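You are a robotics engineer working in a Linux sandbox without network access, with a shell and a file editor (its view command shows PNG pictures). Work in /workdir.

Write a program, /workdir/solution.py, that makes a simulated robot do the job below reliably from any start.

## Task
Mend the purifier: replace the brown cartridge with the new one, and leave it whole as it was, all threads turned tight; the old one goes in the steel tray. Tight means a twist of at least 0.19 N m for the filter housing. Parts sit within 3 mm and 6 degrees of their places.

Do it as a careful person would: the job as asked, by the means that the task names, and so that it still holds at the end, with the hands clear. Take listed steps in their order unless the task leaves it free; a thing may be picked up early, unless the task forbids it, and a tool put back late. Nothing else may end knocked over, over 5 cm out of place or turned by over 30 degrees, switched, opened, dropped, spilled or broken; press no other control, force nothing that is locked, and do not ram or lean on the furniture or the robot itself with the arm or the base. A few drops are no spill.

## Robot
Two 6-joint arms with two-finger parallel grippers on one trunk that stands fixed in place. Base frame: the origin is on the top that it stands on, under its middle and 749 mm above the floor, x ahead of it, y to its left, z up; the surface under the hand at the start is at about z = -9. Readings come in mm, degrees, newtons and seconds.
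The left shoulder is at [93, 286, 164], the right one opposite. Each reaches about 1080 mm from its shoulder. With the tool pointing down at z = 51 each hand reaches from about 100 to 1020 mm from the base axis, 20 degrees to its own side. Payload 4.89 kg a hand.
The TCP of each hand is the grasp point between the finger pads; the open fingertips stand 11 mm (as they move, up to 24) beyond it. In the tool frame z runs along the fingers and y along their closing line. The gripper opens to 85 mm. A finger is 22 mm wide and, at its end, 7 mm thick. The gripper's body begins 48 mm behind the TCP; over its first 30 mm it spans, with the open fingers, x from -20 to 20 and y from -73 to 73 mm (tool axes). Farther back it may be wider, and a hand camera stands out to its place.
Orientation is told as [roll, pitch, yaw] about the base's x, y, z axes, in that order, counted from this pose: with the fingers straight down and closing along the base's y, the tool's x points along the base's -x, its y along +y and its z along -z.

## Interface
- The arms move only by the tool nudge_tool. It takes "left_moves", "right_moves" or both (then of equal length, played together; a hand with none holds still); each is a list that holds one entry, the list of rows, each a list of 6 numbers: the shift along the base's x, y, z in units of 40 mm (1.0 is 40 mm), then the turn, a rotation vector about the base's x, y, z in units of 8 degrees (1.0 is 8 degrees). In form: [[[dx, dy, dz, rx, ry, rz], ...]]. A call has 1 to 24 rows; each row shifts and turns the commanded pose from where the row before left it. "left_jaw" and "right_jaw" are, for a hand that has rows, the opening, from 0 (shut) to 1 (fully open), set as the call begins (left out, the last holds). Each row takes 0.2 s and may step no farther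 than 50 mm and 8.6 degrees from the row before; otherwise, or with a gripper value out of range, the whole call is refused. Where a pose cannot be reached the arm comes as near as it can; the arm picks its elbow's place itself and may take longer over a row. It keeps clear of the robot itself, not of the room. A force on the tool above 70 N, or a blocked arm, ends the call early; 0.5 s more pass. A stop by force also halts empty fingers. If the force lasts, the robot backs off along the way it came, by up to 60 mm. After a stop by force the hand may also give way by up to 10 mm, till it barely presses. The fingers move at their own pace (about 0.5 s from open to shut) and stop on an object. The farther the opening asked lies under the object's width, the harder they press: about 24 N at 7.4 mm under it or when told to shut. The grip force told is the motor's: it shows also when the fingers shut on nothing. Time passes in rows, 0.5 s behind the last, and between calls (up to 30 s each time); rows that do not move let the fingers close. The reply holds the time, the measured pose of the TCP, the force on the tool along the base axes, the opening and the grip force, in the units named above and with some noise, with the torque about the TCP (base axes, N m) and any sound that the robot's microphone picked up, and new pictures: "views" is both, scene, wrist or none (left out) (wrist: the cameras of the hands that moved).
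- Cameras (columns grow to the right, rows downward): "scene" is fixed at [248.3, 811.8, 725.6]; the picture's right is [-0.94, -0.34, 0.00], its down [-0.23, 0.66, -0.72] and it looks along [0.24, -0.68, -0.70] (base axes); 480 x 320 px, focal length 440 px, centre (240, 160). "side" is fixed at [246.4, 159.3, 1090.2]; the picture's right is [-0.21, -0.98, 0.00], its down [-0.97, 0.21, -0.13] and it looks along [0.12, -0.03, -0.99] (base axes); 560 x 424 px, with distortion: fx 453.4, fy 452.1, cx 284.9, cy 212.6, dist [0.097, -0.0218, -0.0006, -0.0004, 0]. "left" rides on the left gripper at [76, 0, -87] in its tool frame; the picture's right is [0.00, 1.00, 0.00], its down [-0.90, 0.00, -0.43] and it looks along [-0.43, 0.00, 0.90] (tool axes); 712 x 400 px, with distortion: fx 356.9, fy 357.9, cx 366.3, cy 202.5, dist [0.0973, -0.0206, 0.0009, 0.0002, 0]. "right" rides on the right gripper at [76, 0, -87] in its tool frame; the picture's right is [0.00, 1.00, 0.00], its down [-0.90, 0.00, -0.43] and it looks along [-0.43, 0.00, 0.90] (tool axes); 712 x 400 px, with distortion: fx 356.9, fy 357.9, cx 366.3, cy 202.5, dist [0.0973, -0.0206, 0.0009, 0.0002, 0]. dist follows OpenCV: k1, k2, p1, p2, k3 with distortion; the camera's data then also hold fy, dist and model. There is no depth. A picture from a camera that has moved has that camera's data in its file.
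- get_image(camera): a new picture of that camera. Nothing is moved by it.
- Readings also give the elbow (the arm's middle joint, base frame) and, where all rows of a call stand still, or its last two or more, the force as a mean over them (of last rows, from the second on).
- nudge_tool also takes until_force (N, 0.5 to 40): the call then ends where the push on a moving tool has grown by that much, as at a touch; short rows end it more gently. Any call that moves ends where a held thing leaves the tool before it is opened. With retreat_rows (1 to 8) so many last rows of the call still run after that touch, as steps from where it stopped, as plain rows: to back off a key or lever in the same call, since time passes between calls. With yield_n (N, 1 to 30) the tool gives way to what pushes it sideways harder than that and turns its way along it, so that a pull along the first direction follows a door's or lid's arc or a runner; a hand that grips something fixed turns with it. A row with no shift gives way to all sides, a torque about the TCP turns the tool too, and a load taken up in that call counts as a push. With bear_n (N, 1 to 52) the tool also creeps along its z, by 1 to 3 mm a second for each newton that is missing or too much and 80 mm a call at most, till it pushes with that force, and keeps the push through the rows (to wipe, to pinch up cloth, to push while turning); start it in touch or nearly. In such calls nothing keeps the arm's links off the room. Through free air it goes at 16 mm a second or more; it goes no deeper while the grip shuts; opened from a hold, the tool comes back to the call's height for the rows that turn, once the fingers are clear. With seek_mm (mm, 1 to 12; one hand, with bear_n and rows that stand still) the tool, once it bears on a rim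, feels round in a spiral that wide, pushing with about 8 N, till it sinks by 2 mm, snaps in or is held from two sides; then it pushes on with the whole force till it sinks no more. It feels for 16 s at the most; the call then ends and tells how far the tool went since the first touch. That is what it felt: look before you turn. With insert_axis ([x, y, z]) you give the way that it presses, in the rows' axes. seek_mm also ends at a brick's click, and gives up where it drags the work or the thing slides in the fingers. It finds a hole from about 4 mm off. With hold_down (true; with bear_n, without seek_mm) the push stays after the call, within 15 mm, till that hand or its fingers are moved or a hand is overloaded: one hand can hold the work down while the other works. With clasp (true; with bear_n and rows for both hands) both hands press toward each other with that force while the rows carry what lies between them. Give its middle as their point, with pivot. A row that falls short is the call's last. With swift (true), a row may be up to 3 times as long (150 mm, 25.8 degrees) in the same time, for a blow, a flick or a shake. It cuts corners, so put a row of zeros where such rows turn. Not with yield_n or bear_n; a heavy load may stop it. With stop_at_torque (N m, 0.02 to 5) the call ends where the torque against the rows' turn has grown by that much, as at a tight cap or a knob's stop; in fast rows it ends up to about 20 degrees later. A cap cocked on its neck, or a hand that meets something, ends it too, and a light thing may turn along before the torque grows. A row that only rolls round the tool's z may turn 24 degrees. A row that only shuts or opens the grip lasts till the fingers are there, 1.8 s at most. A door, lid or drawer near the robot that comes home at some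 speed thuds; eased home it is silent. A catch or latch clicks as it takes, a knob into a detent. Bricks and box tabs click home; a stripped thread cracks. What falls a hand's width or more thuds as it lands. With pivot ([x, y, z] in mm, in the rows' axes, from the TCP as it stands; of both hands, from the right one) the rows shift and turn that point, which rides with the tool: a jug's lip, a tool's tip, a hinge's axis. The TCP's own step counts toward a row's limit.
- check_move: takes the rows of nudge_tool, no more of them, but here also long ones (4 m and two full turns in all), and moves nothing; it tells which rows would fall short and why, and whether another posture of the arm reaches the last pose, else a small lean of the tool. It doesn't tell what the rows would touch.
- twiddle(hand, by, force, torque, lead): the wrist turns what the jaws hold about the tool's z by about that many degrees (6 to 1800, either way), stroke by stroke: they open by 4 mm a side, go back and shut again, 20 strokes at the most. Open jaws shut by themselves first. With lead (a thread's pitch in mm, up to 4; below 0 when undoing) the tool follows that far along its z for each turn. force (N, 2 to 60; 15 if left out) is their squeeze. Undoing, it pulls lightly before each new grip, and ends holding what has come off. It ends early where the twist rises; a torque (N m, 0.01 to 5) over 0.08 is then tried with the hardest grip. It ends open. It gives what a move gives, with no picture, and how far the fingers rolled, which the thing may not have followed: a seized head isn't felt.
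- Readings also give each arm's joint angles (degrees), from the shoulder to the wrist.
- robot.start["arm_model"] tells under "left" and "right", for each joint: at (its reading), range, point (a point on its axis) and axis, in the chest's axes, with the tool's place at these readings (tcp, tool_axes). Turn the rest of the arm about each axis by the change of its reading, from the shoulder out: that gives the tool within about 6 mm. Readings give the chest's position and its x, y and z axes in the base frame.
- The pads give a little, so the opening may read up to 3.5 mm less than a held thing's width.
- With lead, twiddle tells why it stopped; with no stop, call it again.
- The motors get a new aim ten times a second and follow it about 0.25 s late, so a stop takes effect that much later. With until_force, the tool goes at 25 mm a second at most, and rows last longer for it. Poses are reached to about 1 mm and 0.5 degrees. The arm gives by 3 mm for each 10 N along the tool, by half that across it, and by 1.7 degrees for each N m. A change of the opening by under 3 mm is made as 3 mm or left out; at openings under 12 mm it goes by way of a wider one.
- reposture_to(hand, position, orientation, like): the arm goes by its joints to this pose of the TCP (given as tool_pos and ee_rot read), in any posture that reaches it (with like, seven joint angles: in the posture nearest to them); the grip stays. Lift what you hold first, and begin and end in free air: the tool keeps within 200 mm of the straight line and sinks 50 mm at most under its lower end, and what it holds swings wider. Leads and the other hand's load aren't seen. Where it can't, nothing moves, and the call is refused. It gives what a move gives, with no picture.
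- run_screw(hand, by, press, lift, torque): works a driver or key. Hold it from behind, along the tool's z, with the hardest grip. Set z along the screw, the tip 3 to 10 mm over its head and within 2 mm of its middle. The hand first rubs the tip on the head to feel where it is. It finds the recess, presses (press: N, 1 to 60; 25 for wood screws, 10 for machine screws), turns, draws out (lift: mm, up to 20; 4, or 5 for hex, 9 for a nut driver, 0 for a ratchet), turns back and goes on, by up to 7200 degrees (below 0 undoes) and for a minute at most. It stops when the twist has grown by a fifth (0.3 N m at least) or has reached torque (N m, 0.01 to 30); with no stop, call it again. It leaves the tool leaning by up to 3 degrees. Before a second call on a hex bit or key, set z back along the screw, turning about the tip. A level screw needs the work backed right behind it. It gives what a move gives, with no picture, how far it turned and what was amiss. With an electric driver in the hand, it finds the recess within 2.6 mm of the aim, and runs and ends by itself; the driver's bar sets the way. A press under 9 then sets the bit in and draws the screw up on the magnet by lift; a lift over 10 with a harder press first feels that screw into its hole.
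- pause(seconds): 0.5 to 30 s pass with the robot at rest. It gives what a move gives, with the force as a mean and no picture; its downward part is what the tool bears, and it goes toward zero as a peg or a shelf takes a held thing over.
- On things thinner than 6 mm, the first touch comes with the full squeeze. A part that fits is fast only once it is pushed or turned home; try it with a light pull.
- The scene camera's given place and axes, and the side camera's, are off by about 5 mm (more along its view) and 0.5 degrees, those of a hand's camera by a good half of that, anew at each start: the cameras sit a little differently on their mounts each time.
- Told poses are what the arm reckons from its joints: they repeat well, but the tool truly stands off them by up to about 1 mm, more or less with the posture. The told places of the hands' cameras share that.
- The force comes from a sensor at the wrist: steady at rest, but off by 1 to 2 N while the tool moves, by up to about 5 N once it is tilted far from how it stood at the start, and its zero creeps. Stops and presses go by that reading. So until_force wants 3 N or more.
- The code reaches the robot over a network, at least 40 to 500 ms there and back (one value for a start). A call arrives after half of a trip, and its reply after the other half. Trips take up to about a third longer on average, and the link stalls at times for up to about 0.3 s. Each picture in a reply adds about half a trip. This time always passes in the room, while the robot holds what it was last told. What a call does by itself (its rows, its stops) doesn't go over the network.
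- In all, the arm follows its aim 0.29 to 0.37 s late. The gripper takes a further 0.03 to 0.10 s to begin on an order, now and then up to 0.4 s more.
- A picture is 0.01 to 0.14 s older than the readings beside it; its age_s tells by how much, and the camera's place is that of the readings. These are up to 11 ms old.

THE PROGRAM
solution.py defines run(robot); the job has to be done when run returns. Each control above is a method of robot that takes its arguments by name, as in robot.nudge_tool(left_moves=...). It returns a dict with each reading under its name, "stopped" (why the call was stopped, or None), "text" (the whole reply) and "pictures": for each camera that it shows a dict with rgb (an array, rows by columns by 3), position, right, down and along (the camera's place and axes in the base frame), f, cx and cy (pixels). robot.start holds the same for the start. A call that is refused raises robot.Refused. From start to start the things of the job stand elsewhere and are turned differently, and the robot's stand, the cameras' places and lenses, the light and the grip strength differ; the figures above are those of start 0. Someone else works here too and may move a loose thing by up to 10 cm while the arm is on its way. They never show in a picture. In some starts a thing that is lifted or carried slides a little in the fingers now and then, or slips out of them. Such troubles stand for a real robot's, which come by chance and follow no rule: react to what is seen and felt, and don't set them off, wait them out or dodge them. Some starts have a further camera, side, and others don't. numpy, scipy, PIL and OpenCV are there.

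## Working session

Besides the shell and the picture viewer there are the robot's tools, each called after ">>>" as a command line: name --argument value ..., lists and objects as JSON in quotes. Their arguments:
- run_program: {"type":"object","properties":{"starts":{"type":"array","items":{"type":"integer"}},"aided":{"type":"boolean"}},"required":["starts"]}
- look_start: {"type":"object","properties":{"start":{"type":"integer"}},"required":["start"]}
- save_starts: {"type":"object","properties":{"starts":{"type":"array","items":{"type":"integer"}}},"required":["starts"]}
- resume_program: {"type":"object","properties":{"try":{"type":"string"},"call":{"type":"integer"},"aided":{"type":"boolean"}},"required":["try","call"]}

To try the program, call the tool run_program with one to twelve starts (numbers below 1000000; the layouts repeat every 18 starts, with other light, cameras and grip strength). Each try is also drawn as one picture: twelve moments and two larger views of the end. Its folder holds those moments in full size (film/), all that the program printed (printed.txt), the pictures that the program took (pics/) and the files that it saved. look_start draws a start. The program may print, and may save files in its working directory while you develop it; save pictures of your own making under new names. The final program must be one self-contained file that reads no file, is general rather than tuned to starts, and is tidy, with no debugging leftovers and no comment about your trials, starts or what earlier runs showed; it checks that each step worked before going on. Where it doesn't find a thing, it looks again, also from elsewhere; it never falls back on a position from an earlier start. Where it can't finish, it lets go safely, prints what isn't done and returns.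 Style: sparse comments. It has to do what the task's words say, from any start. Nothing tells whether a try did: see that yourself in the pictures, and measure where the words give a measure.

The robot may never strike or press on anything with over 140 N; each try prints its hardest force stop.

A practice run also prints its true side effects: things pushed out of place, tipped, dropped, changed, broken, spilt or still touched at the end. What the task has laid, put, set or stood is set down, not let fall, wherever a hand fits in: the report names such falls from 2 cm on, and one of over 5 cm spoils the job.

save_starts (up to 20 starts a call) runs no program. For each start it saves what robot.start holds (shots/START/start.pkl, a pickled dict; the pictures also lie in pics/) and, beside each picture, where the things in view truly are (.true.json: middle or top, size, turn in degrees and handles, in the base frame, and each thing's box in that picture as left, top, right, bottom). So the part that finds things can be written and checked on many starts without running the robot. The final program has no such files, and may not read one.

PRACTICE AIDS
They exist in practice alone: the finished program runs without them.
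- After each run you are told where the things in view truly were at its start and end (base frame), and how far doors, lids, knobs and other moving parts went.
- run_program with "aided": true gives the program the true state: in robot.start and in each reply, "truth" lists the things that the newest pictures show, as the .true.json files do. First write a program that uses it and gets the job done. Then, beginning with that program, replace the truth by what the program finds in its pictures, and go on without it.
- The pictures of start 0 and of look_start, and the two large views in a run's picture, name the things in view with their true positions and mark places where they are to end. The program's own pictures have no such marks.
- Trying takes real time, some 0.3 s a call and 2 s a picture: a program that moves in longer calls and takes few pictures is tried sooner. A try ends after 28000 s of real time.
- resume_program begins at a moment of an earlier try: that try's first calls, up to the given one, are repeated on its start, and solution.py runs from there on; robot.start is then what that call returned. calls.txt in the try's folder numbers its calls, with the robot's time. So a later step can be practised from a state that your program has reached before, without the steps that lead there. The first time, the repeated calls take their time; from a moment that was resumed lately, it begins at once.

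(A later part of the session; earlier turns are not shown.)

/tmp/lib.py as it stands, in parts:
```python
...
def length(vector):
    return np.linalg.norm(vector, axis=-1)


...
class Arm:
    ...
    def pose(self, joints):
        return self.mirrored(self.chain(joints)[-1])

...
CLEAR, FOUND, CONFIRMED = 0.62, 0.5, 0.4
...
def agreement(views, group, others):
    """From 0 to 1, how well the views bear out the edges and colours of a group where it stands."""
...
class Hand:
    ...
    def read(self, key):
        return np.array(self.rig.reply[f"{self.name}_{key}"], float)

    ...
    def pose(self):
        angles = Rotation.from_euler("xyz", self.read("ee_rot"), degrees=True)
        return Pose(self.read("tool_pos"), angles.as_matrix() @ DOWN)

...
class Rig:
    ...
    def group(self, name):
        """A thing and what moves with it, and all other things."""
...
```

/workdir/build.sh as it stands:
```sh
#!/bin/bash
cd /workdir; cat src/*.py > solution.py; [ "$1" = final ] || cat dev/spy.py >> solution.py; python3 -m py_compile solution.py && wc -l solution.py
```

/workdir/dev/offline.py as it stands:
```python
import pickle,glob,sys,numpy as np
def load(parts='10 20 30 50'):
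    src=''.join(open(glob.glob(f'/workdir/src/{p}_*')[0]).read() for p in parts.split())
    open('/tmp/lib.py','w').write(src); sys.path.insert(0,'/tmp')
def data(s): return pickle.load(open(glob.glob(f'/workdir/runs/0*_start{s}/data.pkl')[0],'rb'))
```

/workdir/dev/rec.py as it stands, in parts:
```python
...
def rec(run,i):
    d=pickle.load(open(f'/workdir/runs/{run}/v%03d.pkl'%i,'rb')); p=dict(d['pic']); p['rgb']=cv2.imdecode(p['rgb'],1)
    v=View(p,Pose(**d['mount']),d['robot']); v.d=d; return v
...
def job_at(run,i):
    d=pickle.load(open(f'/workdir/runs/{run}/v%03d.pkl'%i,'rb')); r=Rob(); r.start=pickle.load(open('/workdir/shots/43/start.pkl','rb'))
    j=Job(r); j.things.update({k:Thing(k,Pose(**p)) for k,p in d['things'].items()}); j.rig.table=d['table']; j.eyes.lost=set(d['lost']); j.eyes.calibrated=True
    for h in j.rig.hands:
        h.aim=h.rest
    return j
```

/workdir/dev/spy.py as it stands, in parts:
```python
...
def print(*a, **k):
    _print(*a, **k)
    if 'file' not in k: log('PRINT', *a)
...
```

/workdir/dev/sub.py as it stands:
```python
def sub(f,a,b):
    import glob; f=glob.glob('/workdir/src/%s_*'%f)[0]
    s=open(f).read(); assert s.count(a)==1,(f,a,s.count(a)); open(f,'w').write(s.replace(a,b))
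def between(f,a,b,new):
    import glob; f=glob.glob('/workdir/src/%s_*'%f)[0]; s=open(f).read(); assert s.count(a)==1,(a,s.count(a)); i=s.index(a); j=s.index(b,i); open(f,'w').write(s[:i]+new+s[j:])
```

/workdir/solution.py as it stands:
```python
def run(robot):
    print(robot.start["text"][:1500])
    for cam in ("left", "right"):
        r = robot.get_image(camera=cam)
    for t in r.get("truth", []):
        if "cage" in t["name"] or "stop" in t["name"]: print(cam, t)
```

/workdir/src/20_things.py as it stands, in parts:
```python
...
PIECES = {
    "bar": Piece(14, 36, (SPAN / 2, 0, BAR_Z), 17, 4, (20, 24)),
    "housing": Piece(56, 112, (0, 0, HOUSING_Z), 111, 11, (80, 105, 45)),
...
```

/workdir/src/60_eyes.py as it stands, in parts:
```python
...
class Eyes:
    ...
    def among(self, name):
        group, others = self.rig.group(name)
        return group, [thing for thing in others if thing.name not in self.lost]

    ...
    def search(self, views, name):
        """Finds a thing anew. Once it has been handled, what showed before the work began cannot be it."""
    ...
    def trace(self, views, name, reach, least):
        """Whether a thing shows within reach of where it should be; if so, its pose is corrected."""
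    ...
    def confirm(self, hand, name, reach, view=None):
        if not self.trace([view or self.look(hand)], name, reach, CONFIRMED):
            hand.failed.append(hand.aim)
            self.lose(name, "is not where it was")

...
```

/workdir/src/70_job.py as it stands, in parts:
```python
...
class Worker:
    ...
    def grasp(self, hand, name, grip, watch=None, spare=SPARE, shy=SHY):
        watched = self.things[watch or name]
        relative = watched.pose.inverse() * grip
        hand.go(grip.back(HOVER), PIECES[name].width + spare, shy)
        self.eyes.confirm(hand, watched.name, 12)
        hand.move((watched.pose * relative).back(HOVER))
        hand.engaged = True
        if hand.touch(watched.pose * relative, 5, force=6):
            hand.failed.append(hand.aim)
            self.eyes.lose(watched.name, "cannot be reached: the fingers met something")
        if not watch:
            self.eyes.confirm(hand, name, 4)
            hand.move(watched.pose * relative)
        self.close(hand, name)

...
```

```bash
cd /workdir && ls runs/045_start1010/pics runs/045_start1010/film; python3 - <<'E'
from PIL import Image
import glob
fs=sorted(glob.glob('/workdir/runs/045_start1010/pics/*.png'))+[sorted(glob.glob('/workdir/runs/045_start1010/film/*.png'))[-1]]
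ims=[Image.open(f) for f in fs]; print([i.size for i in ims])
W=Image.new('RGB',(1424,400+ims[-1].size[1]))
W.paste(ims[0],(0,0));W.paste(ims[1],(712,0));W.paste(ims[-1],(0,400)); W.save('/tmp/m.png')
E
```

```text
runs/045_start1010/film:
00_236s.png
01_236s.png
02_236s.png
03_236s.png
04_236s.png
05_236s.png
06_240s.png
07_240s.png
08_240s.png
09_240s.png
10_240s.png
11_240s.png

runs/045_start1010/pics:
118_left.json
118_left.png
119_right.json
119_right.png
[(712, 400), (712, 400), (640, 400)]
```

View /tmp/m.png

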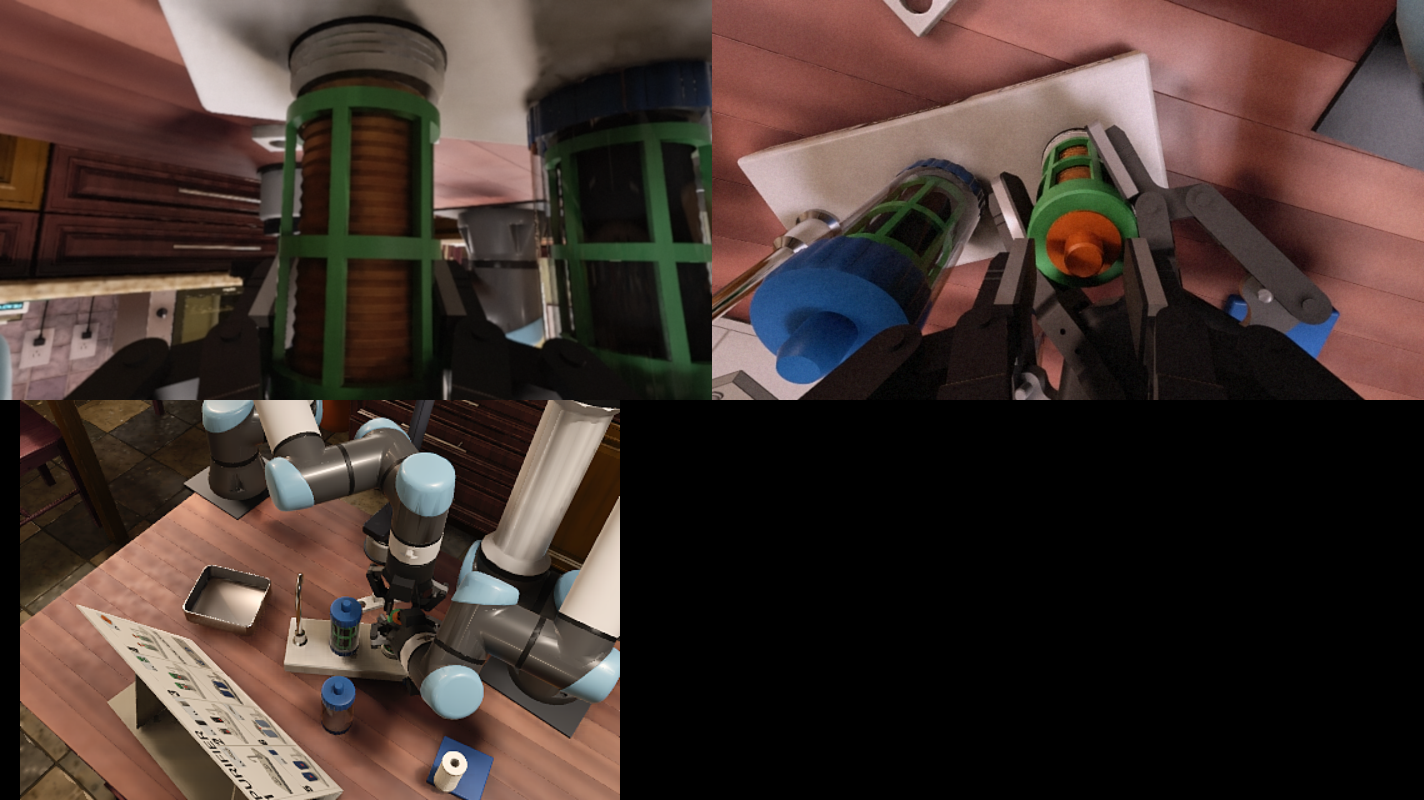

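```bash
cd /workdir/runs && for f in 0[2-4]*/log.txt; do grep -A1 "STEP draw the stopper" $f | grep confirm | sed "s|^|${f%/*} |" | cut -c1-110; done | awk '{print}' | sed 's/confirm v[0-9]*//' | sort -k5,5n | head -100
```

```text
025_start205  285.8   l cage 0.16 [0. 0. 0.] err [-10.3  33.6   0.3] FAIL
042_start1010  221.7   l cage 0.50 [ 0.2  1.5 -0.3] err [ 1.4  1.  -0.1] 
042_start1020  228.7   l cage 0.54 [-0.   0.6  0.1] err [ 0.2  0.5 -1.1] 
033_start510  319.1   l cage 0.55 [ 1.5  2.9 -0.5] err [-0.2  0.9  0.4] 
030_start510  321.5   l cage 0.58 [ -4.3 -10.6  -0.3] err [ -4.1 -12.7   0.1] 
033_start205  215.2   l cage 0.59 [ 0.4  0.8 -0.1] err [ 0.1  1.4 -0. ] 
030_start205  220.5   l cage 0.60 [-0.9 -1.8 -0.1] err [-1.3 -1.2  0.3] 
025_start133  259.3   l cage 0.61 [-1.3 -1.8 -0.3] err [-1.1 -2.6  0.6] 
042_start1021  241.2   l cage 0.61 [ 0.4  1.6 -0.5] err [0.9 0.7 0.6] 
042_start1022  281.3   l cage 0.61 [ 0.2  1.7 -0.7] err [0.8 1.5 0.8] 
030_start516  242.5   l cage 0.63 [-12.1  -5.8  -0.2] err [-12.   -5.8   0.8] 
033_start516  234.2   l cage 0.63 [-11.4  -3.9  -0.6] err [-11.3  -6.    0.6] 
025_start89  346.3   l cage 0.64 [ 0.7  0.7 -0.3] err [ 1.5 -0.3  0. ] 
033_start518  300.2   l cage 0.64 [1.1 0.6 0. ] err [1.3 0.5 0.7] 
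025_start75  264.3   l cage 0.65 [-0.1 -2.3  0.5] err [-0.2  0.3  0.7] 
033_start509  220.5   l cage 0.65 [-0.7  1.2 -0.1] err [-1.9 -2.1  0.1] 
025_start85  230.8   l cage 0.66 [-1.9  0.9 -0.6] err [0.2 1.7 0.1] 
030_start509  225.0   l cage 0.66 [-1.5 -0.8 -0. ] err [-2.7 -1.9 -0.1] 
033_start512  308.9   l cage 0.66 [-0.6 -0.2 -0.3] err [-0.1  1.1  0.5] 
042_start1009  332.8   l cage 0.66 [1.5 0.1 0. ] err [1.1 0.4 0.7] 
042_start1019  313.9   l cage 0.66 [-1.1  0.7 -0.2] err [-0.4  1.7 -1. ] 
025_start78  285.0   l cage 0.67 [-1.4 -2.4  0. ]  
025_start81  267.1   l cage 0.67 [ 0.4  1.3 -0.3] err [1.  0.9 0.5] 
033_start506  223.7   l cage 0.67 [ 0.5  0.5 -0.4] err [ 0.8  0.4 -0.1] 
030_start514  285.0   l cage 0.68 [-1.4 -1.9 -0.1] err [-1.5 -1.9 -0. ] 
025_start74  228.1   l cage 0.69 [ 0.7  1.  -0.3] err [0.9 0.6 0.5] 
025_start76  290.2   l cage 0.69 [-0.5 -2.4 -0.4] err [ 0.2 -3.1  0.4] 
030_start504  260.5   l cage 0.69 [-0.   0.5 -0.2] err [-0.   1.6 -0.2] 
030_start506  454.6   l cage 0.69 [ 0.7  1.  -0.4] err [-0.   0.6 -0.3] 
030_start512  314.2   l cage 0.69 [ 0.1  0.9 -0.2]  
033_start521  294.9   l cage 0.69 [ 0.9  2.  -0.6] err [1.9 0.8 0.1] 
042_start1018  240.4   l cage 0.69 [ 0.3 -0.   0.3] err [ 0.1  0.8 -0.1] 
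042_start1023  323.4   l cage 0.69 [ 0.6  2.4 -0.5] err [1.2 1.7 0.5] 
025_start87  231.0   l cage 0.70 [ 0.7  1.5 -0.4] err [ 0.9  1.3 -0.2] 
030_start43  285.3   l cage 0.70 [ 0.1  0.4 -0.3] err [ 0.1  1.  -1.1] 
030_start518  285.0   l cage 0.70 [-0.1  1.2  0.1] err [0.3 0.8 0.9] 
033_start504  240.7   l cage 0.70 [ 0.4  1.4 -0.3] err [ 0.3  0.9 -0.4] 
025_start88  255.5   l cage 0.72 [ 0.2  1.2 -0.3] err [1.1 0.8 0.3] 
032_start515  298.7   l cage 0.72 [0.7 0.5 0. ] err [0.3 0.8 0. ] 
033_start43  358.4   l cage 0.72 [-0.   0.  -0.2] err [ 0.8  0.6 -1.3] 
033_start514  252.5   l cage 0.72 [ 0.6  1.5 -0.2] err [0.5 1.4 0.1] 
030_start515  367.7   l cage 0.73 [ 0.4  1.5 -0.2] err [1.4 0.7 0.2] 
042_start1024  219.3   l cage 0.73 [ 0.2  1.3 -0.6] err [1.3 0.9 0.3] 
```

```bash
cd /workdir && cat dev/rec.py | head -60
```

```text
"helpers to replay the recorded views of a run"
import sys,glob,pickle,os,re
n='lib%d'%os.getpid(); open(f'/tmp/{n}.py','w').write(''.join(open(f).read() for f in sorted(glob.glob('/workdir/src/*.py')))); sys.path.insert(0,'/tmp')
exec(f'from {n} import *'); LIB=sys.modules[n]
from vis import draw,show
np.set_printoptions(precision=1,suppress=True,linewidth=220)
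def rec(run,i):
    d=pickle.load(open(f'/workdir/runs/{run}/v%03d.pkl'%i,'rb')); p=dict(d['pic']); p['rgb']=cv2.imdecode(p['rgb'],1)
    v=View(p,Pose(**d['mount']),d['robot']); v.d=d; return v
def nviews(run): return len(glob.glob(f'/workdir/runs/{run}/v*.pkl'))
def surveys(run):
    "index lists of the surveys"
    out=[];last=-5
    for i in range(1,nviews(run)+1):
        d=pickle.load(open(f'/workdir/runs/{run}/v%03d.pkl'%i,'rb'))
        if d['pose']['p'][2]>385:
            if i!=last+1 or (d['hand']=='left' and d['pose']['p'][0]>500): out.append([])
            out[-1].append(i); last=i
    return out
class Rob:
    class Refused(Exception): pass
    def check_move(s,**k): return dict(text='')
def job_at(run,i):
    d=pickle.load(open(f'/workdir/runs/{run}/v%03d.pkl'%i,'rb')); r=Rob(); r.start=pickle.load(open('/workdir/shots/43/start.pkl','rb'))
    j=Job(r); j.things.update({k:Thing(k,Pose(**p)) for k,p in d['things'].items()}); j.rig.table=d['table']; j.eyes.lost=set(d['lost']); j.eyes.calibrated=True
    for h in j.rig.hands:
        h.aim=h.rest
    return j
```

```bash
cd /workdir/dev && cat vis.py | head -30; cat > t_side.py <<'E'
from rec import *
import re
cases=[]
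for f in sorted(glob.glob('/workdir/runs/0[2-9]*/log.txt')):
    L=open(f).read().split('\n')
    for a,b in zip(L,L[1:]):
        if 'STEP draw the' in a and 'confirm' in b and 'FAIL' not in b: cases.append((f.split('/')[-2],int(re.search(r'v(\d+)',b).group(1))))
for run,i in cases:
    try: v=rec(run,i)
    except Exception as e: continue
    out=[]
    tr=[np.array(t['centre']) for t in v.d['truth'] or [] if t['name']=='guard cage']
    for reach in (12,5,3):
        j=job_at(run,i); c=j.things['cage']; p0=c.pose.p
        ok=j.eyes.trace([v],'cage',reach,CONFIRMED)
        e=min((length((c.pose.p-t)[:2]) for t in tr),default=-1)
        out.append('%.2f mv %4.1f err %4.1f'%(agreement([v],*j.eyes.among('cage')),length(c.pose.p-p0),e))
    print(run,i,' | '.join(out),'before %.1f'%min((length((p0-t)[:2]) for t in tr),default=-1))
E
python3 t_side.py
```

```text
from offline import *; load('10 20 30 40 50')
from lib import *
import json
np.set_printoptions(precision=2,suppress=True,linewidth=220)
NOB=np.zeros((0,4))
CAM=Pose((76,0,-87),np.c_[[0,1,0],[-0.9031,0,-0.4293],[-0.4293,0,0.9031]])
def tcp(rep,h): return Pose(rep[h+'_tool_pos'],Rotation.from_euler('xyz',rep[h+'_ee_rot'],degrees=True).as_matrix()@DOWN)
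def body(d,rep):
    return np.vstack([b for h in ('left','right') for b in (*Arm(h,d['start']).links(np.delete(rep[h+'_joint angles'],2)),placed(tcp(rep,h),hand_beads(rep[h+'_opening'])))])
def picture(f):
    j=json.load(open(f.replace('.png','')+'.json')); j['rgb']=cv2.imread(f.replace('.png','')+'.png')[...,::-1]; return j
def draw(view,group,others=[],zoom=2,size=None,label='',gamma=.7):
    pts,px,n=view.outline(group,others)
    im=(255*(np.clip(view.rgb[...,::-1],0,255)/255)**gamma).astype(np.uint8)
    if len(px)==0: px=view.middle[None]; n=np.array([[1.,0]])
    c=(px.min(0)+px.max(0))/2
    if size: zoom=min(size[0]/(np.ptp(px[:,0])+24),size[1]/(np.ptp(px[:,1])+24),6)
    else: size=tuple((view.size*zoom).astype(int)); c=view.size/2
    M=np.array([[zoom,0,size[0]/2-zoom*c[0]],[0,zoom,size[1]/2-zoom*c[1]]])
    im=cv2.warpAffine(im,M,size,flags=cv2.INTER_CUBIC)
    off,cl=view.edges(px,n,3)
    for p,o,w in zip(px@M[:,:2].T+M[:,2],off,cl):
        cv2.circle(im,tuple((p*16).astype(int)),20,(0,255,0) if w>.5 and abs(o)<1 else (0,255,255) if w>.5 else (0,0,255),-1,cv2.LINE_AA,4)
    cv2.putText(im,label,(3,14),0,.45,(255,255,0),1,cv2.LINE_AA)
    return im
def show(ims,c,f='/tmp/m.png'):
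    ims=ims+[ims[0]*0]*(-len(ims)%c)
    cv2.imwrite(f,np.vstack([np.hstack(ims[i:i+c]) for i in range(0,len(ims),c)]))
TOLD={'left':Pose((76.3,-.55,-87.3),turn([0,-.06,-.02])@CAM.R),'right':Pose((76.7,.05,-86.2),turn([0,-.06,-.02])@CAM.R)}
def mount_of(pics,h):
025_start133 21 0.57 mv  2.3 err  1.7 | 0.57 mv  2.3 err  1.7 | 0.57 mv  2.3 err  1.7 before 0.8
025_start74 17 0.69 mv  1.3 err  1.1 | 0.69 mv  1.3 err  1.1 | 0.69 mv  1.3 err  1.1 before 0.5
025_start75 21 0.65 mv  2.3 err  0.3 | 0.65 mv  2.3 err  0.3 | 0.65 mv  2.3 err  0.3 before 2.6
025_start76 21 0.67 mv  2.0 err  1.1 | 0.67 mv  2.0 err  1.1 | 0.67 mv  2.0 err  1.1 before 1.0
025_start78 21 0.65 mv  2.4 err -1.0 | 0.65 mv  2.4 err -1.0 | 0.65 mv  2.4 err -1.0 before -1.0
025_start81 21 0.67 mv  1.4 err  1.3 | 0.67 mv  1.4 err  1.3 | 0.67 mv  1.4 err  1.3 before 0.8
025_start85 17 0.66 mv  2.2 err  1.7 | 0.66 mv  2.2 err  1.7 | 0.67 mv  2.2 err  1.7 before 2.2
025_start87 17 0.70 mv  1.7 err  1.6 | 0.70 mv  1.7 err  1.6 | 0.70 mv  1.7 err  1.6 before 0.2
025_start88 19 0.72 mv  1.2 err  1.4 | 0.72 mv  1.2 err  1.4 | 0.72 mv  1.2 err  1.4 before 1.1
025_start89 28 0.64 mv  1.0 err  1.5 | 0.64 mv  1.0 err  1.5 | 0.64 mv  1.0 err  1.5 before 1.3
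030_start205 17 0.58 mv  1.2 err  1.6 | 0.58 mv  1.2 err  1.6 | 0.58 mv  1.2 err  1.6 before 0.7
030_start43 21 0.70 mv  0.5 err  1.0 | 0.70 mv  0.5 err  1.0 | 0.70 mv  0.5 err  1.0 before 0.5
030_start504 20 0.69 mv  0.6 err  1.6 | 0.69 mv  0.6 err  1.6 | 0.69 mv  0.6 err  1.6 before 1.0
030_start506 38 0.69 mv  1.3 err  0.6 | 0.69 mv  1.3 err  0.6 | 0.69 mv  1.3 err  0.6 before 0.9
030_start509 17 0.63 mv  3.1 err  1.4 | 0.63 mv  3.1 err  1.4 | 0.63 mv  3.1 err  1.4 before 1.7
030_start510 24 0.54 mv  2.6 err  0.9 | 0.54 mv  2.6 err  0.9 | 0.54 mv  2.6 err  0.9 before 2.1
030_start512 21 0.69 mv  1.0 err -1.0 | 0.69 mv  1.0 err -1.0 | 0.69 mv  1.0 err -1.0 before -1.0
030_start514 24 0.66 mv  1.5 err  1.4 | 0.66 mv  1.5 err  1.4 | 0.66 mv  1.5 err  1.4 before 0.1
030_start515 31 0.73 mv  1.6 err  1.6 | 0.73 mv  1.6 err  1.6 | 0.73 mv  1.6 err  1.6 before 1.3
030_start516 17 0.56 mv  0.9 err  1.0 | 0.64 mv  3.0 err  2.9 | 0.56 mv  0.9 err  1.0 before 0.1
030_start518 24 0.70 mv  1.2 err  0.9 | 0.70 mv  1.2 err  0.9 | 0.70 mv  1.2 err  0.9 before 0.5
032_start515 24 0.72 mv  0.8 err  0.9 | 0.72 mv  0.8 err  0.9 | 0.72 mv  0.8 err  0.9 before 0.6
033_start205 17 0.59 mv  0.8 err  1.4 | 0.59 mv  0.8 err  1.4 | 0.59 mv  0.8 err  1.4 before 0.7
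033_start43 27 0.72 mv  0.2 err  1.0 | 0.72 mv  0.2 err  1.0 | 0.72 mv  0.2 err  1.0 before 1.0
033_start504 20 0.70 mv  1.5 err  1.0 | 0.70 mv  1.5 err  1.0 | 0.70 mv  1.5 err  1.0 before 0.5
033_start506 17 0.67 mv  0.8 err  0.9 | 0.67 mv  0.8 err  0.9 | 0.67 mv  0.8 err  0.9 before 0.3
033_start509 17 0.65 mv  1.3 err  2.8 | 0.65 mv  1.3 err  2.8 | 0.65 mv  1.3 err  2.8 before 3.5
033_start510 24 0.55 mv  3.3 err  0.9 | 0.55 mv  3.3 err  0.9 | 0.55 mv  3.3 err  0.9 before 2.6
033_start512 21 0.66 mv  0.7 err  1.1 | 0.66 mv  0.7 err  1.1 | 0.66 mv  0.7 err  1.1 before 1.4
033_start514 20 0.72 mv  1.6 err  1.5 | 0.72 mv  1.6 err  1.5 | 0.72 mv  1.6 err  1.5 before 0.1
033_start516 17 0.63 mv 12.1 err 12.8 | 0.53 mv  2.6 err  1.0 | 0.53 mv  2.6 err  1.0 before 2.1
033_start518 24 0.64 mv  1.3 err  1.4 | 0.64 mv  1.3 err  1.4 | 0.64 mv  1.3 err  1.4 before 0.3
033_start521 21 0.69 mv  2.3 err  2.1 | 0.69 mv  2.3 err  2.1 | 0.69 mv  2.3 err  2.1 before 1.6
042_start1009 28 0.66 mv  1.5 err  1.2 | 0.66 mv  1.5 err  1.2 | 0.66 mv  1.5 err  1.2 before 0.5
042_start1010 17 0.50 mv  1.5 err  1.8 | 0.50 mv  1.5 err  1.8 | 0.50 mv  1.5 err  1.8 before 1.3
042_start1018 17 0.69 mv  0.4 err  0.8 | 0.69 mv  0.4 err  0.8 | 0.69 mv  0.4 err  0.8 before 0.8
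042_start1019 24 0.66 mv  1.3 err  1.7 | 0.66 mv  1.3 err  1.7 | 0.66 mv  1.3 err  1.7 before 1.1
042_start1020 17 0.54 mv  0.6 err  0.6 | 0.54 mv  0.6 err  0.6 | 0.54 mv  0.6 err  0.6 before 0.3
042_start1021 17 0.61 mv  1.7 err  1.1 | 0.61 mv  1.7 err  1.1 | 0.61 mv  1.7 err  1.1 before 1.0
042_start1022 21 0.61 mv  1.8 err  1.7 | 0.61 mv  1.8 err  1.7 | 0.61 mv  1.8 err  1.7 before 0.6
042_start1023 24 0.69 mv  2.6 err  2.1 | 0.69 mv  2.6 err  2.1 | 0.69 mv  2.6 err  2.1 before 0.9
042_start1024 17 0.73 mv  1.5 err  1.6 | 0.73 mv  1.5 err  1.6 | 0.73 mv  1.5 err  1.6 before 1.2
```

```bash
cd /workdir/dev && python3 - <<'E'
from sub import *
sub(70,'self.eyes.confirm(hand, watched.name, 12)','self.eyes.confirm(hand, watched.name, 4 if watch else 12)')
sub(20,'(SPAN / 2, 0, BAR_Z), 17, 4,','(SPAN / 2, 0, BAR_Z), 17, 8,')
E
cat > audit.py <<'E'
import glob,re,sys,numpy as np,collections
pat=sys.argv[1] if len(sys.argv)>1 else '0[3-9]*'
st=collections.defaultdict(list)
for f in sorted(glob.glob(f'/workdir/runs/{pat}/log.txt')):
    step=''
    for l in open(f):
        if 'STEP' in l: step=l.split('STEP')[1].strip()
        m=re.search(r'(confirm|held|search).*?(purifier|bar|housing|cage|old|new|tray|stand) (\d\.\d\d).*err \[([^\]]*)\](.*)',l)
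        if m and 'FAIL' not in l:
            e=np.array(m.group(4).split(),float); st[m.group(1),m.group(2)].append((float(m.group(3)),np.linalg.norm(e)))
            if np.linalg.norm(e)>4 or float(m.group(3))<0.48: print(f.split('/')[-2],step[:18],l.strip()[:140])
for k,v in sorted(st.items()):
    v=np.array(v); print(k,len(v),'score',np.percentile(v[:,0],[0,5,50]).round(2),'err',np.percentile(v[:,1],[50,95,100]).round(1))
E
python3 audit.py
```

```text
030_start205 screw the housing  449.6  search bar 0.56 [ 176.2 -225.7   14.6] tilt 109 err [  45.3 -173.5   -0.6]  46s
030_start504 take the locking b 130.3  search bar 0.67 [749.6 212.   13.1] tilt 109 err [616.8 -52.   -4.1]  52s
030_start506 screw the housing  753.2  search housing 0.51 [ 139.4 -321.4   27.1] tilt 90 err [-142.5 -486.9  -69.9]  14s
030_start509 take the cage off 307.4  search bar 0.56 [764.2 201.9  16.9] tilt 109 err [619.2  65.1  -4.3]  43s
030_start510 take the locking b 183.7  search bar 0.79 [212.5 677.1  14. ] tilt 109 err [ 56.7 615.4  -4.2]  47s
030_start510 take the locking b 183.7  search new 0.57 [ 281.1 -615.1   16. ] tilt 90 err [ 172.6 -767.1  -23. ]  12s
030_start510 draw the stopper 321.5  confirm v24 l cage 0.58 [ -4.3 -10.6  -0.3] err [ -4.1 -12.7   0.1]
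030_start510 draw the stopper 419.8  confirm v31 l cage 0.57 [-0.9 -3.1  0.1] err [-1.1 -4.3  0.1]
030_start514 put the cage back 509.9  held v49 cage 0.68 [39.8  0.6 44.1] [-49.5   0.1] open 44.8 err [ 0.8 -6.5  2.2] 1.4s
030_start514 put the cage back 520.1  confirm v50 l cage 0.58 [ 0.  -3.9 -0.4] err [ 1.  -9.9  0.2]
030_start515 put the locking ba 766.1  held v63 bar 0.84 [21.5 -0.1 30.8] [-49.9   0.4] open 44.1 err [-4.7 -2.3 -0.2] 1.3s
030_start515 put the locking ba 780.9  held v64 bar 0.84 [22.3 -0.  28.2] [-50.2   0.3] open 44.1 err [ 4.8 -4.4 -0.5] 0.1s
030_start515 put the locking ba 787.5  held v65 bar 0.82 [22.4  0.  27.9] [-50.3   0.2] open 44.1 err [ 5.2 -5.  -1. ] 0.1s
030_start515 put the locking ba 792.2  held v66 bar 0.83 [22.5  0.1 28. ] [-50.3   0.2] open 44.1 err [ 5.2 -4.4 -1. ] 0.1s
030_start515 put the locking ba 796.8  held v67 bar 0.85 [23.1  0.1 26.9] [-50.3   0.2] open 44.1 err [ 6.4 -5.8 -1. ] 0.1s
030_start515 put the locking ba 801.4  held v68 bar 0.87 [24.8  0.1 23.6] [-50.3   0.2] open 44.1 err [ 9.5 -7.6 -0.6] 0.1s
030_start515 put the locking ba 806.0  held v69 bar 0.87 [24.9  0.1 23. ] [-50.3   0.2] open 44.1 err [10.2 -8.5 -0.9] 0.1s
030_start515 put the locking ba 810.6  held v70 bar 0.89 [25.2  0.1 23.1] [-50.4   0.2] open 44.1 err [10.1 -8.3 -0.7] 0.1s
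030_start515 put the locking ba 815.2  held v71 bar 0.86 [25.  0. 23.] [-50.4   0.2] open 44.1 err [10.4 -8.  -0.9] 0.1s
030_start515 put the locking ba 819.8  held v72 bar 0.88 [25.  -0.  23.1] [-50.4   0.1] open 44.1 err [ 9.4 -8.1 -0.4] 0.1s
030_start515 put the locking ba 824.3  held v73 bar 0.88 [25.1 -0.1 23.2] [-50.3   0.1] open 44.1 err [ 9.5 -7.9 -1. ] 0.1s
030_start515 put the locking ba 829.0  held v74 bar 0.88 [25.1 -0.1 22.9] [-50.3   0.1] open 44.1 err [ 9.9 -7.8 -1.1] 0.1s
030_start515 put the locking ba 833.6  held v75 bar 0.89 [25.3 -0.1 23.1] [-50.4   0.1] open 44.1 err [10.1 -8.  -1. ] 0.1s
030_start515 put the locking ba 838.3  held v76 bar 0.87 [24.9 -0.  22.9] [-50.3   0.1] open 44.1 err [10.1 -7.8 -0.7] 0.1s
030_start515 put the locking ba 842.9  held v77 bar 0.89 [25.3 -0.  23. ] [-50.4   0.1] open 44.1 err [10.3 -8.4 -0.8] 0.1s
030_start515 put the locking ba 847.5  held v78 bar 0.88 [25.1 -0.  23.5] [-50.3   0.1] open 44.1 err [ 9.9 -8.3 -1. ] 0.1s
030_start515 put the locking ba 852.2  held v79 bar 0.88 [24.8 -0.  23. ] [-50.3   0.1] open 44.1 err [10.  -8.2 -1. ] 0.1s
030_start515 put the locking ba 856.7  held v80 bar 0.88 [25.2 -0.  23.3] [-50.4   0.1] open 44.1 err [10.  -7.3 -0.9] 0.1s
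030_start515 put the locking ba 863.9  held v81 bar 0.83 [24.8  0.  23. ] [-50.4   0.1] open 44.1 err [10.  -8.2 -0.9] 0.1s
030_start515 put the locking ba 870.5  held v82 bar 0.87 [25.2  0.1 23.1] [-50.4   0.1] open 44.1 err [ 9.7 -7.9 -1. ] 0.1s
030_start515 put the locking ba 875.3  held v83 bar 0.88 [25.   0.1 23. ] [-50.4   0.1] open 44.1 err [ 9.8 -8.  -1.2] 0.1s
030_start515 put the locking ba 879.9  held v84 bar 0.87 [24.9  0.1 23. ] [-50.4   0. ] open 44.1 err [ 9.7 -7.6 -1. ] 0.1s
030_start515 put the locking ba 884.6  held v85 bar 0.89 [25.1  0.1 22.9] [-50.4   0. ] open 44.1 err [ 9.5 -8.5 -0.8] 0.1s
030_start515 put the locking ba 889.3  held v86 bar 0.89 [24.8  0.1 23.3] [-50.4   0. ] open 44.1 err [10.2 -8.2 -0.7] 0.1s
030_start515 put the locking ba 893.9  held v87 bar 0.88 [25.1  0.2 23. ] [-50.4  -0.1] open 44.1 err [10.  -7.5 -0.9] 0.1s
030_start515 put the locking ba 898.5  held v88 bar 0.89 [24.8  0.2 22.9] [-50.4  -0. ] open 44.1 err [10.  -7.7 -0.6] 0.1s
030_start515 put the locking ba 903.1  held v89 bar 0.88 [25.2  0.1 23. ] [-50.3  -0. ] open 44.1 err [ 9.8 -8.1 -1.1] 0.1s
030_start515 put the locking ba 907.7  held v90 bar 0.88 [25.   0.1 23.2] [-50.4   0. ] open 44.1 err [10.  -8.5 -0.7] 0.1s
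030_start515 put the locking ba 912.3  held v91 bar 0.88 [24.9  0.1 23.3] [-50.4  -0. ] open 44.1 err [10.2 -8.2 -1.1] 0.1s
030_start515 put the locking ba 917.0  held v92 bar 0.88 [25.   0.1 23.2] [-50.4  -0. ] open 44.1 err [ 9.9 -8.1 -1.1] 0.1s
030_start515 put the locking ba 921.7  held v93 bar 0.88 [24.9  0.1 23. ] [-50.4  -0. ] open 44.1 err [10.  -7.9 -1. ] 0.1s
030_start515 put the locking ba 926.3  held v94 bar 0.88 [24.7  0.1 23.2] [-50.4  -0. ] open 44.1 err [ 9.4 -7.4 -1. ] 0.1s
030_start515 put the locking ba 931.1  held v95 bar 0.88 [25.   0.1 23.2] [-50.4  -0. ] open 44.1 err [ 9.6 -7.6 -0.8] 0.1s
030_start515 put the locking ba 935.7  held v96 bar 0.87 [25.2  0.1 23. ] [-50.4  -0.1] open 44.1 err [10.4 -7.7 -1.1] 0.1s
030_start515 put the locking ba 940.5  held v97 bar 0.88 [25.   0.1 23. ] [-50.4  -0.1] open 44.1 err [ 9.7 -7.7 -1. ] 0.1s
030_start515 put the locking ba 947.5  held v98 bar 0.85 [25.2  0.1 23. ] [-50.4  -0. ] open 44.1 err [ 9.9 -8.1 -0.6] 0.1s
030_start515 put the locking ba 954.0  held v99 bar 0.88 [25.   0.1 22.7] [-50.4  -0.1] open 44.1 err [10.3 -7.6 -1. ] 0.1s
030_start515 put the locking ba 958.7  held v100 bar 0.89 [25.1  0.1 22.7] [-50.3  -0.1] open 44.1 err [10.7 -7.6 -0.9] 0.1s
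030_start515 put the locking ba 963.4  held v101 bar 0.88 [24.9  0.2 22.9] [-50.3  -0.1] open 44.1 err [10.3 -8.4 -0.8] 0.1s
030_start515 put the locking ba 968.0  held v102 bar 0.89 [25.2  0.1 23.1] [-50.4  -0.1] open 44.1 err [10.4 -8.3 -1.3] 0.1s
030_start515 put the locking ba 972.5  held v103 bar 0.88 [25.1  0.1 22.9] [-50.4  -0.1] open 44.1 err [10.1 -8.5 -0.8] 0.1s
030_start515 put the locking ba 977.2  held v104 bar 0.89 [25.   0.1 23.1] [-50.3  -0.1] open 44.1 err [ 9.8 -8.2 -1. ] 0.1s
030_start515 put the locking ba 981.9  held v105 bar 0.88 [25.   0.1 23. ] [-50.4  -0.1] open 44.1 err [10.2 -8.4 -1.1] 0.1s
030_start515 put the locking ba 986.5  held v106 bar 0.89 [24.9  0.2 22.9] [-50.4  -0.1] open 44.1 err [10.4 -8.3 -0.7] 0.1s
030_start515 put the locking ba 991.1  held v107 bar 0.88 [24.9  0.2 23.1] [-50.4  -0.1] open 44.1 err [ 9.6 -8.  -0.9] 0.1s
030_start515 put the locking ba 995.8  held v108 bar 0.88 [24.7  0.2 22.9] [-50.3  -0.1] open 44.1 err [ 9.4 -8.1 -0.7] 0.1s
030_start515 put the locking ba 1000.4  held v109 bar 0.88 [25.   0.2 22.9] [-50.3  -0.1] open 44.1 err [ 9.4 -7.8 -0.9] 0.1s
030_start515 put the locking ba 1005.1  held v110 bar 0.89 [24.9  0.2 23.1] [-50.3  -0.1] open 44.1 err [ 9.4 -8.6 -0.8] 0.1s
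030_start515 put the locking ba 1009.7  held v111 bar 0.89 [25.   0.2 22.8] [-50.3  -0.1] open 44.1 err [10.4 -7.3 -0.8] 0.1s
030_start515 put the locking ba 1014.3  held v112 bar 0.89 [24.9  0.2 22.9] [-50.3  -0.1] open 44.1 err [ 9.8 -8.4 -1.1] 0.1s
030_start515 put the locking ba 1019.2  held v113 bar 0.89 [24.9  0.2 23. ] [-50.3  -0.1] open 44.1 err [ 9.7 -8.5 -1. ] 0.1s
030_start515 put the locking ba 1023.8  held v114 bar 0.88 [25.   0.3 23.3] [-50.3  -0.2] open 44.1 err [ 9.8 -8.3 -1. ] 0.1s
030_start515 put the locking ba 1031.1  held v115 bar 0.86 [25.1  0.3 23. ] [-50.2  -0.2] open 44.1 err [ 9.6 -8.2 -1.1] 0.1s
030_start515 put the locking ba 1037.7  held v116 bar 0.87 [24.9  0.3 23.2] [-50.3  -0.2] open 44.1 err [ 9.5 -8.  -0.5] 0.1s
030_start515 put the locking ba 1042.4  held v117 bar 0.87 [24.8  0.3 23.2] [-50.3  -0.2] open 44.1 err [ 9.4 -8.3 -1. ] 0.1s
030_start515 put the locking ba 1047.0  held v118 bar 0.87 [24.8  0.3 23.1] [-50.3  -0.2] open 44.1 err [ 9.4 -8.2 -1. ] 0.1s
030_start515 put the locking ba 1051.6  held v119 bar 0.85 [24.9  0.3 23. ] [-50.3  -0.2] open 44.1 err [ 9.5 -8.3 -0.8] 0.1s
030_start515 put the locking ba 1056.2  held v120 bar 0.88 [25.   0.3 22.9] [-50.3  -0.2] open 44.1 err [ 9.5 -8.  -0.8] 0.1s
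030_start515 put the locking ba 1060.8  held v121 bar 0.88 [25.   0.3 23.1] [-50.3  -0.2] open 44.1 err [10.2 -7.9 -1. ] 0.1s
030_start515 put the locking ba 1065.5  held v122 bar 0.84 [24.7  0.3 23.2] [-50.3  -0.2] open 44.1 err [ 9.3 -8.2 -1. ] 0.1s
030_start515 put the locking ba 1070.1  held v123 bar 0.87 [24.8  0.3 23.2] [-50.3  -0.2] open 44.1 err [ 9.6 -8.  -0.7] 0.1s
030_start515 put the locking ba 1074.8  held v124 bar 0.89 [24.8  0.4 23.3] [-50.3  -0.2] open 44.1 err [ 9.  -7.6 -0.7] 0.1s
030_start515 put the locking ba 1079.4  held v125 bar 0.87 [24.5  0.4 23.2] [-50.3  -0.2] open 44.1 err [ 9.9 -7.6 -0.9] 0.1s
030_start515 put the locking ba 1084.0  held v126 bar 0.86 [24.5  0.3 23.3] [-50.3  -0.2] open 44.1 err [ 9.6 -7.5 -1. ] 0.1s
030_start515 put the locking ba 1088.6  held v127 bar 0.87 [24.7  0.4 23.5] [-50.3  -0.2] open 44.1 err [ 9.  -8.  -0.7] 0.1s
030_start515 put the locking ba 1093.3  held v128 bar 0.87 [24.7  0.4 23.5] [-50.3  -0.2] open 44.1 err [ 9.6 -8.2 -1.2] 0.1s
030_start515 put the locking ba 1098.2  held v129 bar 0.88 [24.8  0.4 23.1] [-50.3  -0.2] open 44.1 err [ 9.8 -8.4 -1. ] 0.1s
030_start515 put the locking ba 1102.8  held v130 bar 0.88 [24.7  0.5 23. ] [-50.3  -0.2] open 44.1 err [ 9.9 -7.9 -0.7] 0.1s
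030_start515 put the locking ba 1107.4  held v131 bar 0.89 [24.6  0.5 23.1] [-50.3  -0.2] open 44.1 err [ 9.8 -7.8 -0.8] 0.1s
030_start516 draw the stopper 242.5  confirm v17 l cage 0.63 [-12.1  -5.8  -0.2] err [-12.   -5.8   0.8]
030_start516 put the brown cart 357.7  confirm v25 l old 0.56 [-8.8  6.4 -0. ] err [-9.7  6.4 25.5]
030_start516 put the brown cart 363.8  confirm v26 l old 0.48 [-0.7  0.7 -0. ] err [-10.5   7.1  25.5]
030_start516 put the brown cart 374.5  held v27 old 0.52 [-8.1  1.6 89.5] [ 1.9 -0. ] open 37.2 err [-2.2  4.8 11.6] 1.2s
030_start516 put the cage back 477.5  search bar 0.57 [ 380.  -219.6   19.2] tilt 109 err [ 254.5 -373.     0. ]  54s
030_start516 put the cage back 595.0  search bar 0.57 [ 379.4 -219.1   19.2] tilt 109 err [ 253.9 -372.5   -0. ]  38s
033_start43 unscrew the housin 315.2  search housing 0.53 [81.1 32.9 -5.9] tilt 14 err [ 10.9 -35.5  38.6]  38s
033_start43 screw the housing  603.2  search housing 0.60 [ 70.6 151.6  18.3] tilt 90 err [-6.4  2.1 -1.7]  39s
033_start43 screw the housing  649.9  confirm v51 l housing 0.53 [  7.6 -12.9   0.1] err [  1.1 -10.8  -1.6]
033_start43 screw the housing  656.3  confirm v52 l housing 0.67 [-0.3 -0.   0.1] err [  0.5 -10.8  -1.5]
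033_start43 screw the housing  674.7  held v53 housing 0.64 [40.7  0.3 31.6] [-49.7  -0.2] open 53.9 err [-1.2 -1.  11. ] 1.2s
033_start43 screw the housing  699.3  held v54 housing 0.62 [41.1 -0.2 30.5] [-49.8  -0.3] open 53.9 err [-0.8  2.2 11.5] 1.1s
033_start43 screw the housing  708.1  held v55 housing 0.59 [41.   0.1 28.7] [-49.6  -0.4] open 53.9 err [-2.8  3.2 12.7] 0.9s
033_start43 screw the housing  725.9  held v56 housing 0.58 [40.8  0.1 28.8] [-49.3  -0.4] open 53.9 err [ -6.6 -10.4   3.5] 0.9s
033_start43 screw the housing  785.0  held v60 housing 0.81 [52.1 -0.2 69.5] [-37.3  -0. ] open 53.9 err [ 1.8 -4.   0.9] 1.2s
033_start506 screw the housing  622.8  confirm v57 l housing 0.68 [2.9 0.9 0.1] err [4.9 2.9 0.9]
033_start509 put the new cartri 402.6  search cage 0.22 [409.7 287.4  23.1] tilt 90 err [-7.1  8.6  1.1]  22s
033_start512 screw the housing  744.5  confirm v58 l housing 0.44 [ 1.5 -1.8  0.1] err [ 1.2 -0.4  0.8]
033_start514 put the cage back 486.4  held v43 cage 0.47 [38.2 -0.1 47.2] [-43.  -0.] open 44.8 err [0.3 1.1 0.9] 1.3s
033_start516 draw the stopper 234.2  confirm v17 l cage 0.63 [-11.4  -3.9  -0.6] err [-11.3  -6.    0.6]
033_start518 screw the housing  616.3  confirm v51 r housing 0.71 [ 1.  -2.2 -0.4] err [ 3.  -4.2  0.5]
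033_start521 put the cage back 550.7  held v40 cage 0.61 [41.8  0.  43.5] [-49.8   0.1] open 46.0 err [-2.4 -4.8  2. ] 1.1s
033_start521 put the cage back 563.7  confirm v41 l cage 0.63 [-0.7 -3.1 -0.3] err [-3.7 -8.1 -0. ]
042_start1010 find the things 13.9  search purifier 0.65 [225.4 175.5   0.2] tilt 0 err [-2.9 -1.1  5.2]  27s
042_start1020 find the things 14.8  search purifier 0.84 [265.3 184.1   3.1] tilt 0 err [ 0.5 -1.9  5.1]  37s
042_start1021 screw the housing  602.1  search housing 0.62 [102.4 136.3  26.9] tilt 90 err [-5.4 10.7  0.9]  59s
042_start1021 screw the housing  713.8  held v65 housing 0.68 [45.2 -1.1 73.9] [-34.6   0.3] open 54.4 err [-0.3 -3.   4.9] 1.0s
042_start1022 screw the housing  922.5  confirm v83 l housing 0.70 [ 5.3  1.6 -0.4] err [4.3 2.6 0.7]
('confirm', 'bar') 181 score [0.57 0.77 0.87] err [1.2 2.2 3.9]
('confirm', 'cage') 310 score [0.49 0.55 0.77] err [ 1.   2.  13.4]
('confirm', 'housing') 226 score [0.44 0.69 0.8 ] err [ 1.1  2.4 11. ]
('confirm', 'new') 154 score [0.65 0.71 0.82] err [1.  1.8 2.2]
('confirm', 'old') 126 score [0.48 0.73 0.84] err [ 0.9  2.  28.5]
('confirm', 'purifier') 216 score [0.62 0.71 0.8 ] err [1.2 1.9 2.4]
('confirm', 'tray') 32 score [0.53 0.58 0.69] err [1.  1.7 3.2]
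('held', 'bar') 142 score [0.68 0.73 0.82] err [ 3.  13.2 13.4]
('held', 'cage') 70 score [0.47 0.59 0.72] err [1.1 2.7 6.9]
('held', 'housing') 73 score [0.56 0.61 0.82] err [ 1.6  7.9 13.4]
('held', 'new') 52 score [0.54 0.64 0.76] err [1.  1.8 3.5]
('held', 'old') 36 score [0.52 0.75 0.8 ] err [ 1.3  2.  12.7]
('search', 'bar') 41 score [0.56 0.57 0.86] err [  1.4 618.  622.6]
('search', 'cage') 26 score [0.22 0.58 0.66] err [ 1.2  2.1 11.2]
('search', 'housing') 23 score [0.51 0.54 0.75] err [  1.7  49.4 512.1]
('search', 'new') 45 score [0.57 0.72 0.84] err [  1.    2.4 786.6]
('search', 'old') 11 score [0.71 0.73 0.84] err [1.1 2.1 2.3]
('search', 'purifier') 46 score [0.52 0.65 0.81] err [2.4 3.7 6.1]
('search', 'stand') 33 score [0.66 0.7  0.83] err [1.2 1.9 2.1]
('search', 'tray') 35 score [0.58 0.61 0.79] err [1.3 1.8 2.3]
```

```bash
cd /workdir && ./build.sh final && awk 'length>120{print FNR": "length}' solution.py; python3 -m pyflakes solution.py 2>&1 | head; python3 - <<'E'
import ast,re,collections
s=open('/workdir/solution.py').read()
c=collections.Counter(re.findall(r'[A-Za-z_][A-Za-z_0-9]*',s))
t=ast.parse(s)
for n in ast.walk(t):
    if isinstance(n,(ast.FunctionDef,ast.ClassDef)) and c[n.name]==1 and not n.name.startswith('__'): print('unused',n.name)
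    if isinstance(n,ast.Name) and isinstance(n.ctx,ast.Store) and c[n.id]==1: print('unused var',n.id)
    if isinstance(n,ast.Attribute) and isinstance(n.ctx,ast.Store) and c[n.attr]==1: print('unused attr',n.attr)
    if isinstance(n,ast.alias) and c[n.asname or n.name]==1: print('unused import',n.name)
E
grep -n "#" solution.py; grep -n "truth\|open(\|pickle" solution.py; cd dev && timeout 500 python3 t_fake.py 18 19 2>&1 | tail -8
```

```text
1517 solution.py
python3.13: No module named pyflakes
unused run
22:# ---------------------------------------------------------------- geometry
87:# ---------------------------------------------------------------- the things
170:# Of each piece: its width in the fingers, the height of the TCP over its foot, its place on the purifier,
171:# how far it slides on, how high it may rest there, and where along it it can be taken when it lies.
242:# ---------------------------------------------------------------- the arms
340:# ---------------------------------------------------------------- pictures
347:TIPS = Pose((0, 27, 120))  # the middle between the open fingertips, in a hand camera's frame
603:# ---------------------------------------------------------------- moving
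608:SHY = 27.0  # nearer to itself than this, the robot may refuse to go
819:# ---------------------------------------------------------------- looking
1001:# ---------------------------------------------------------------- handling the pieces
1344:# ---------------------------------------------------------------- the job
0 272 5.3  l bar [220 190]  l housing [380 -40]  l cage [310 280]  l old [ 281 -192] ok 
1 307 5.6  l new [460 290]  l bar [370 440]  l housing [ 210 -100]  l cage [350 300]  l old [ 312 -238] ok 
```

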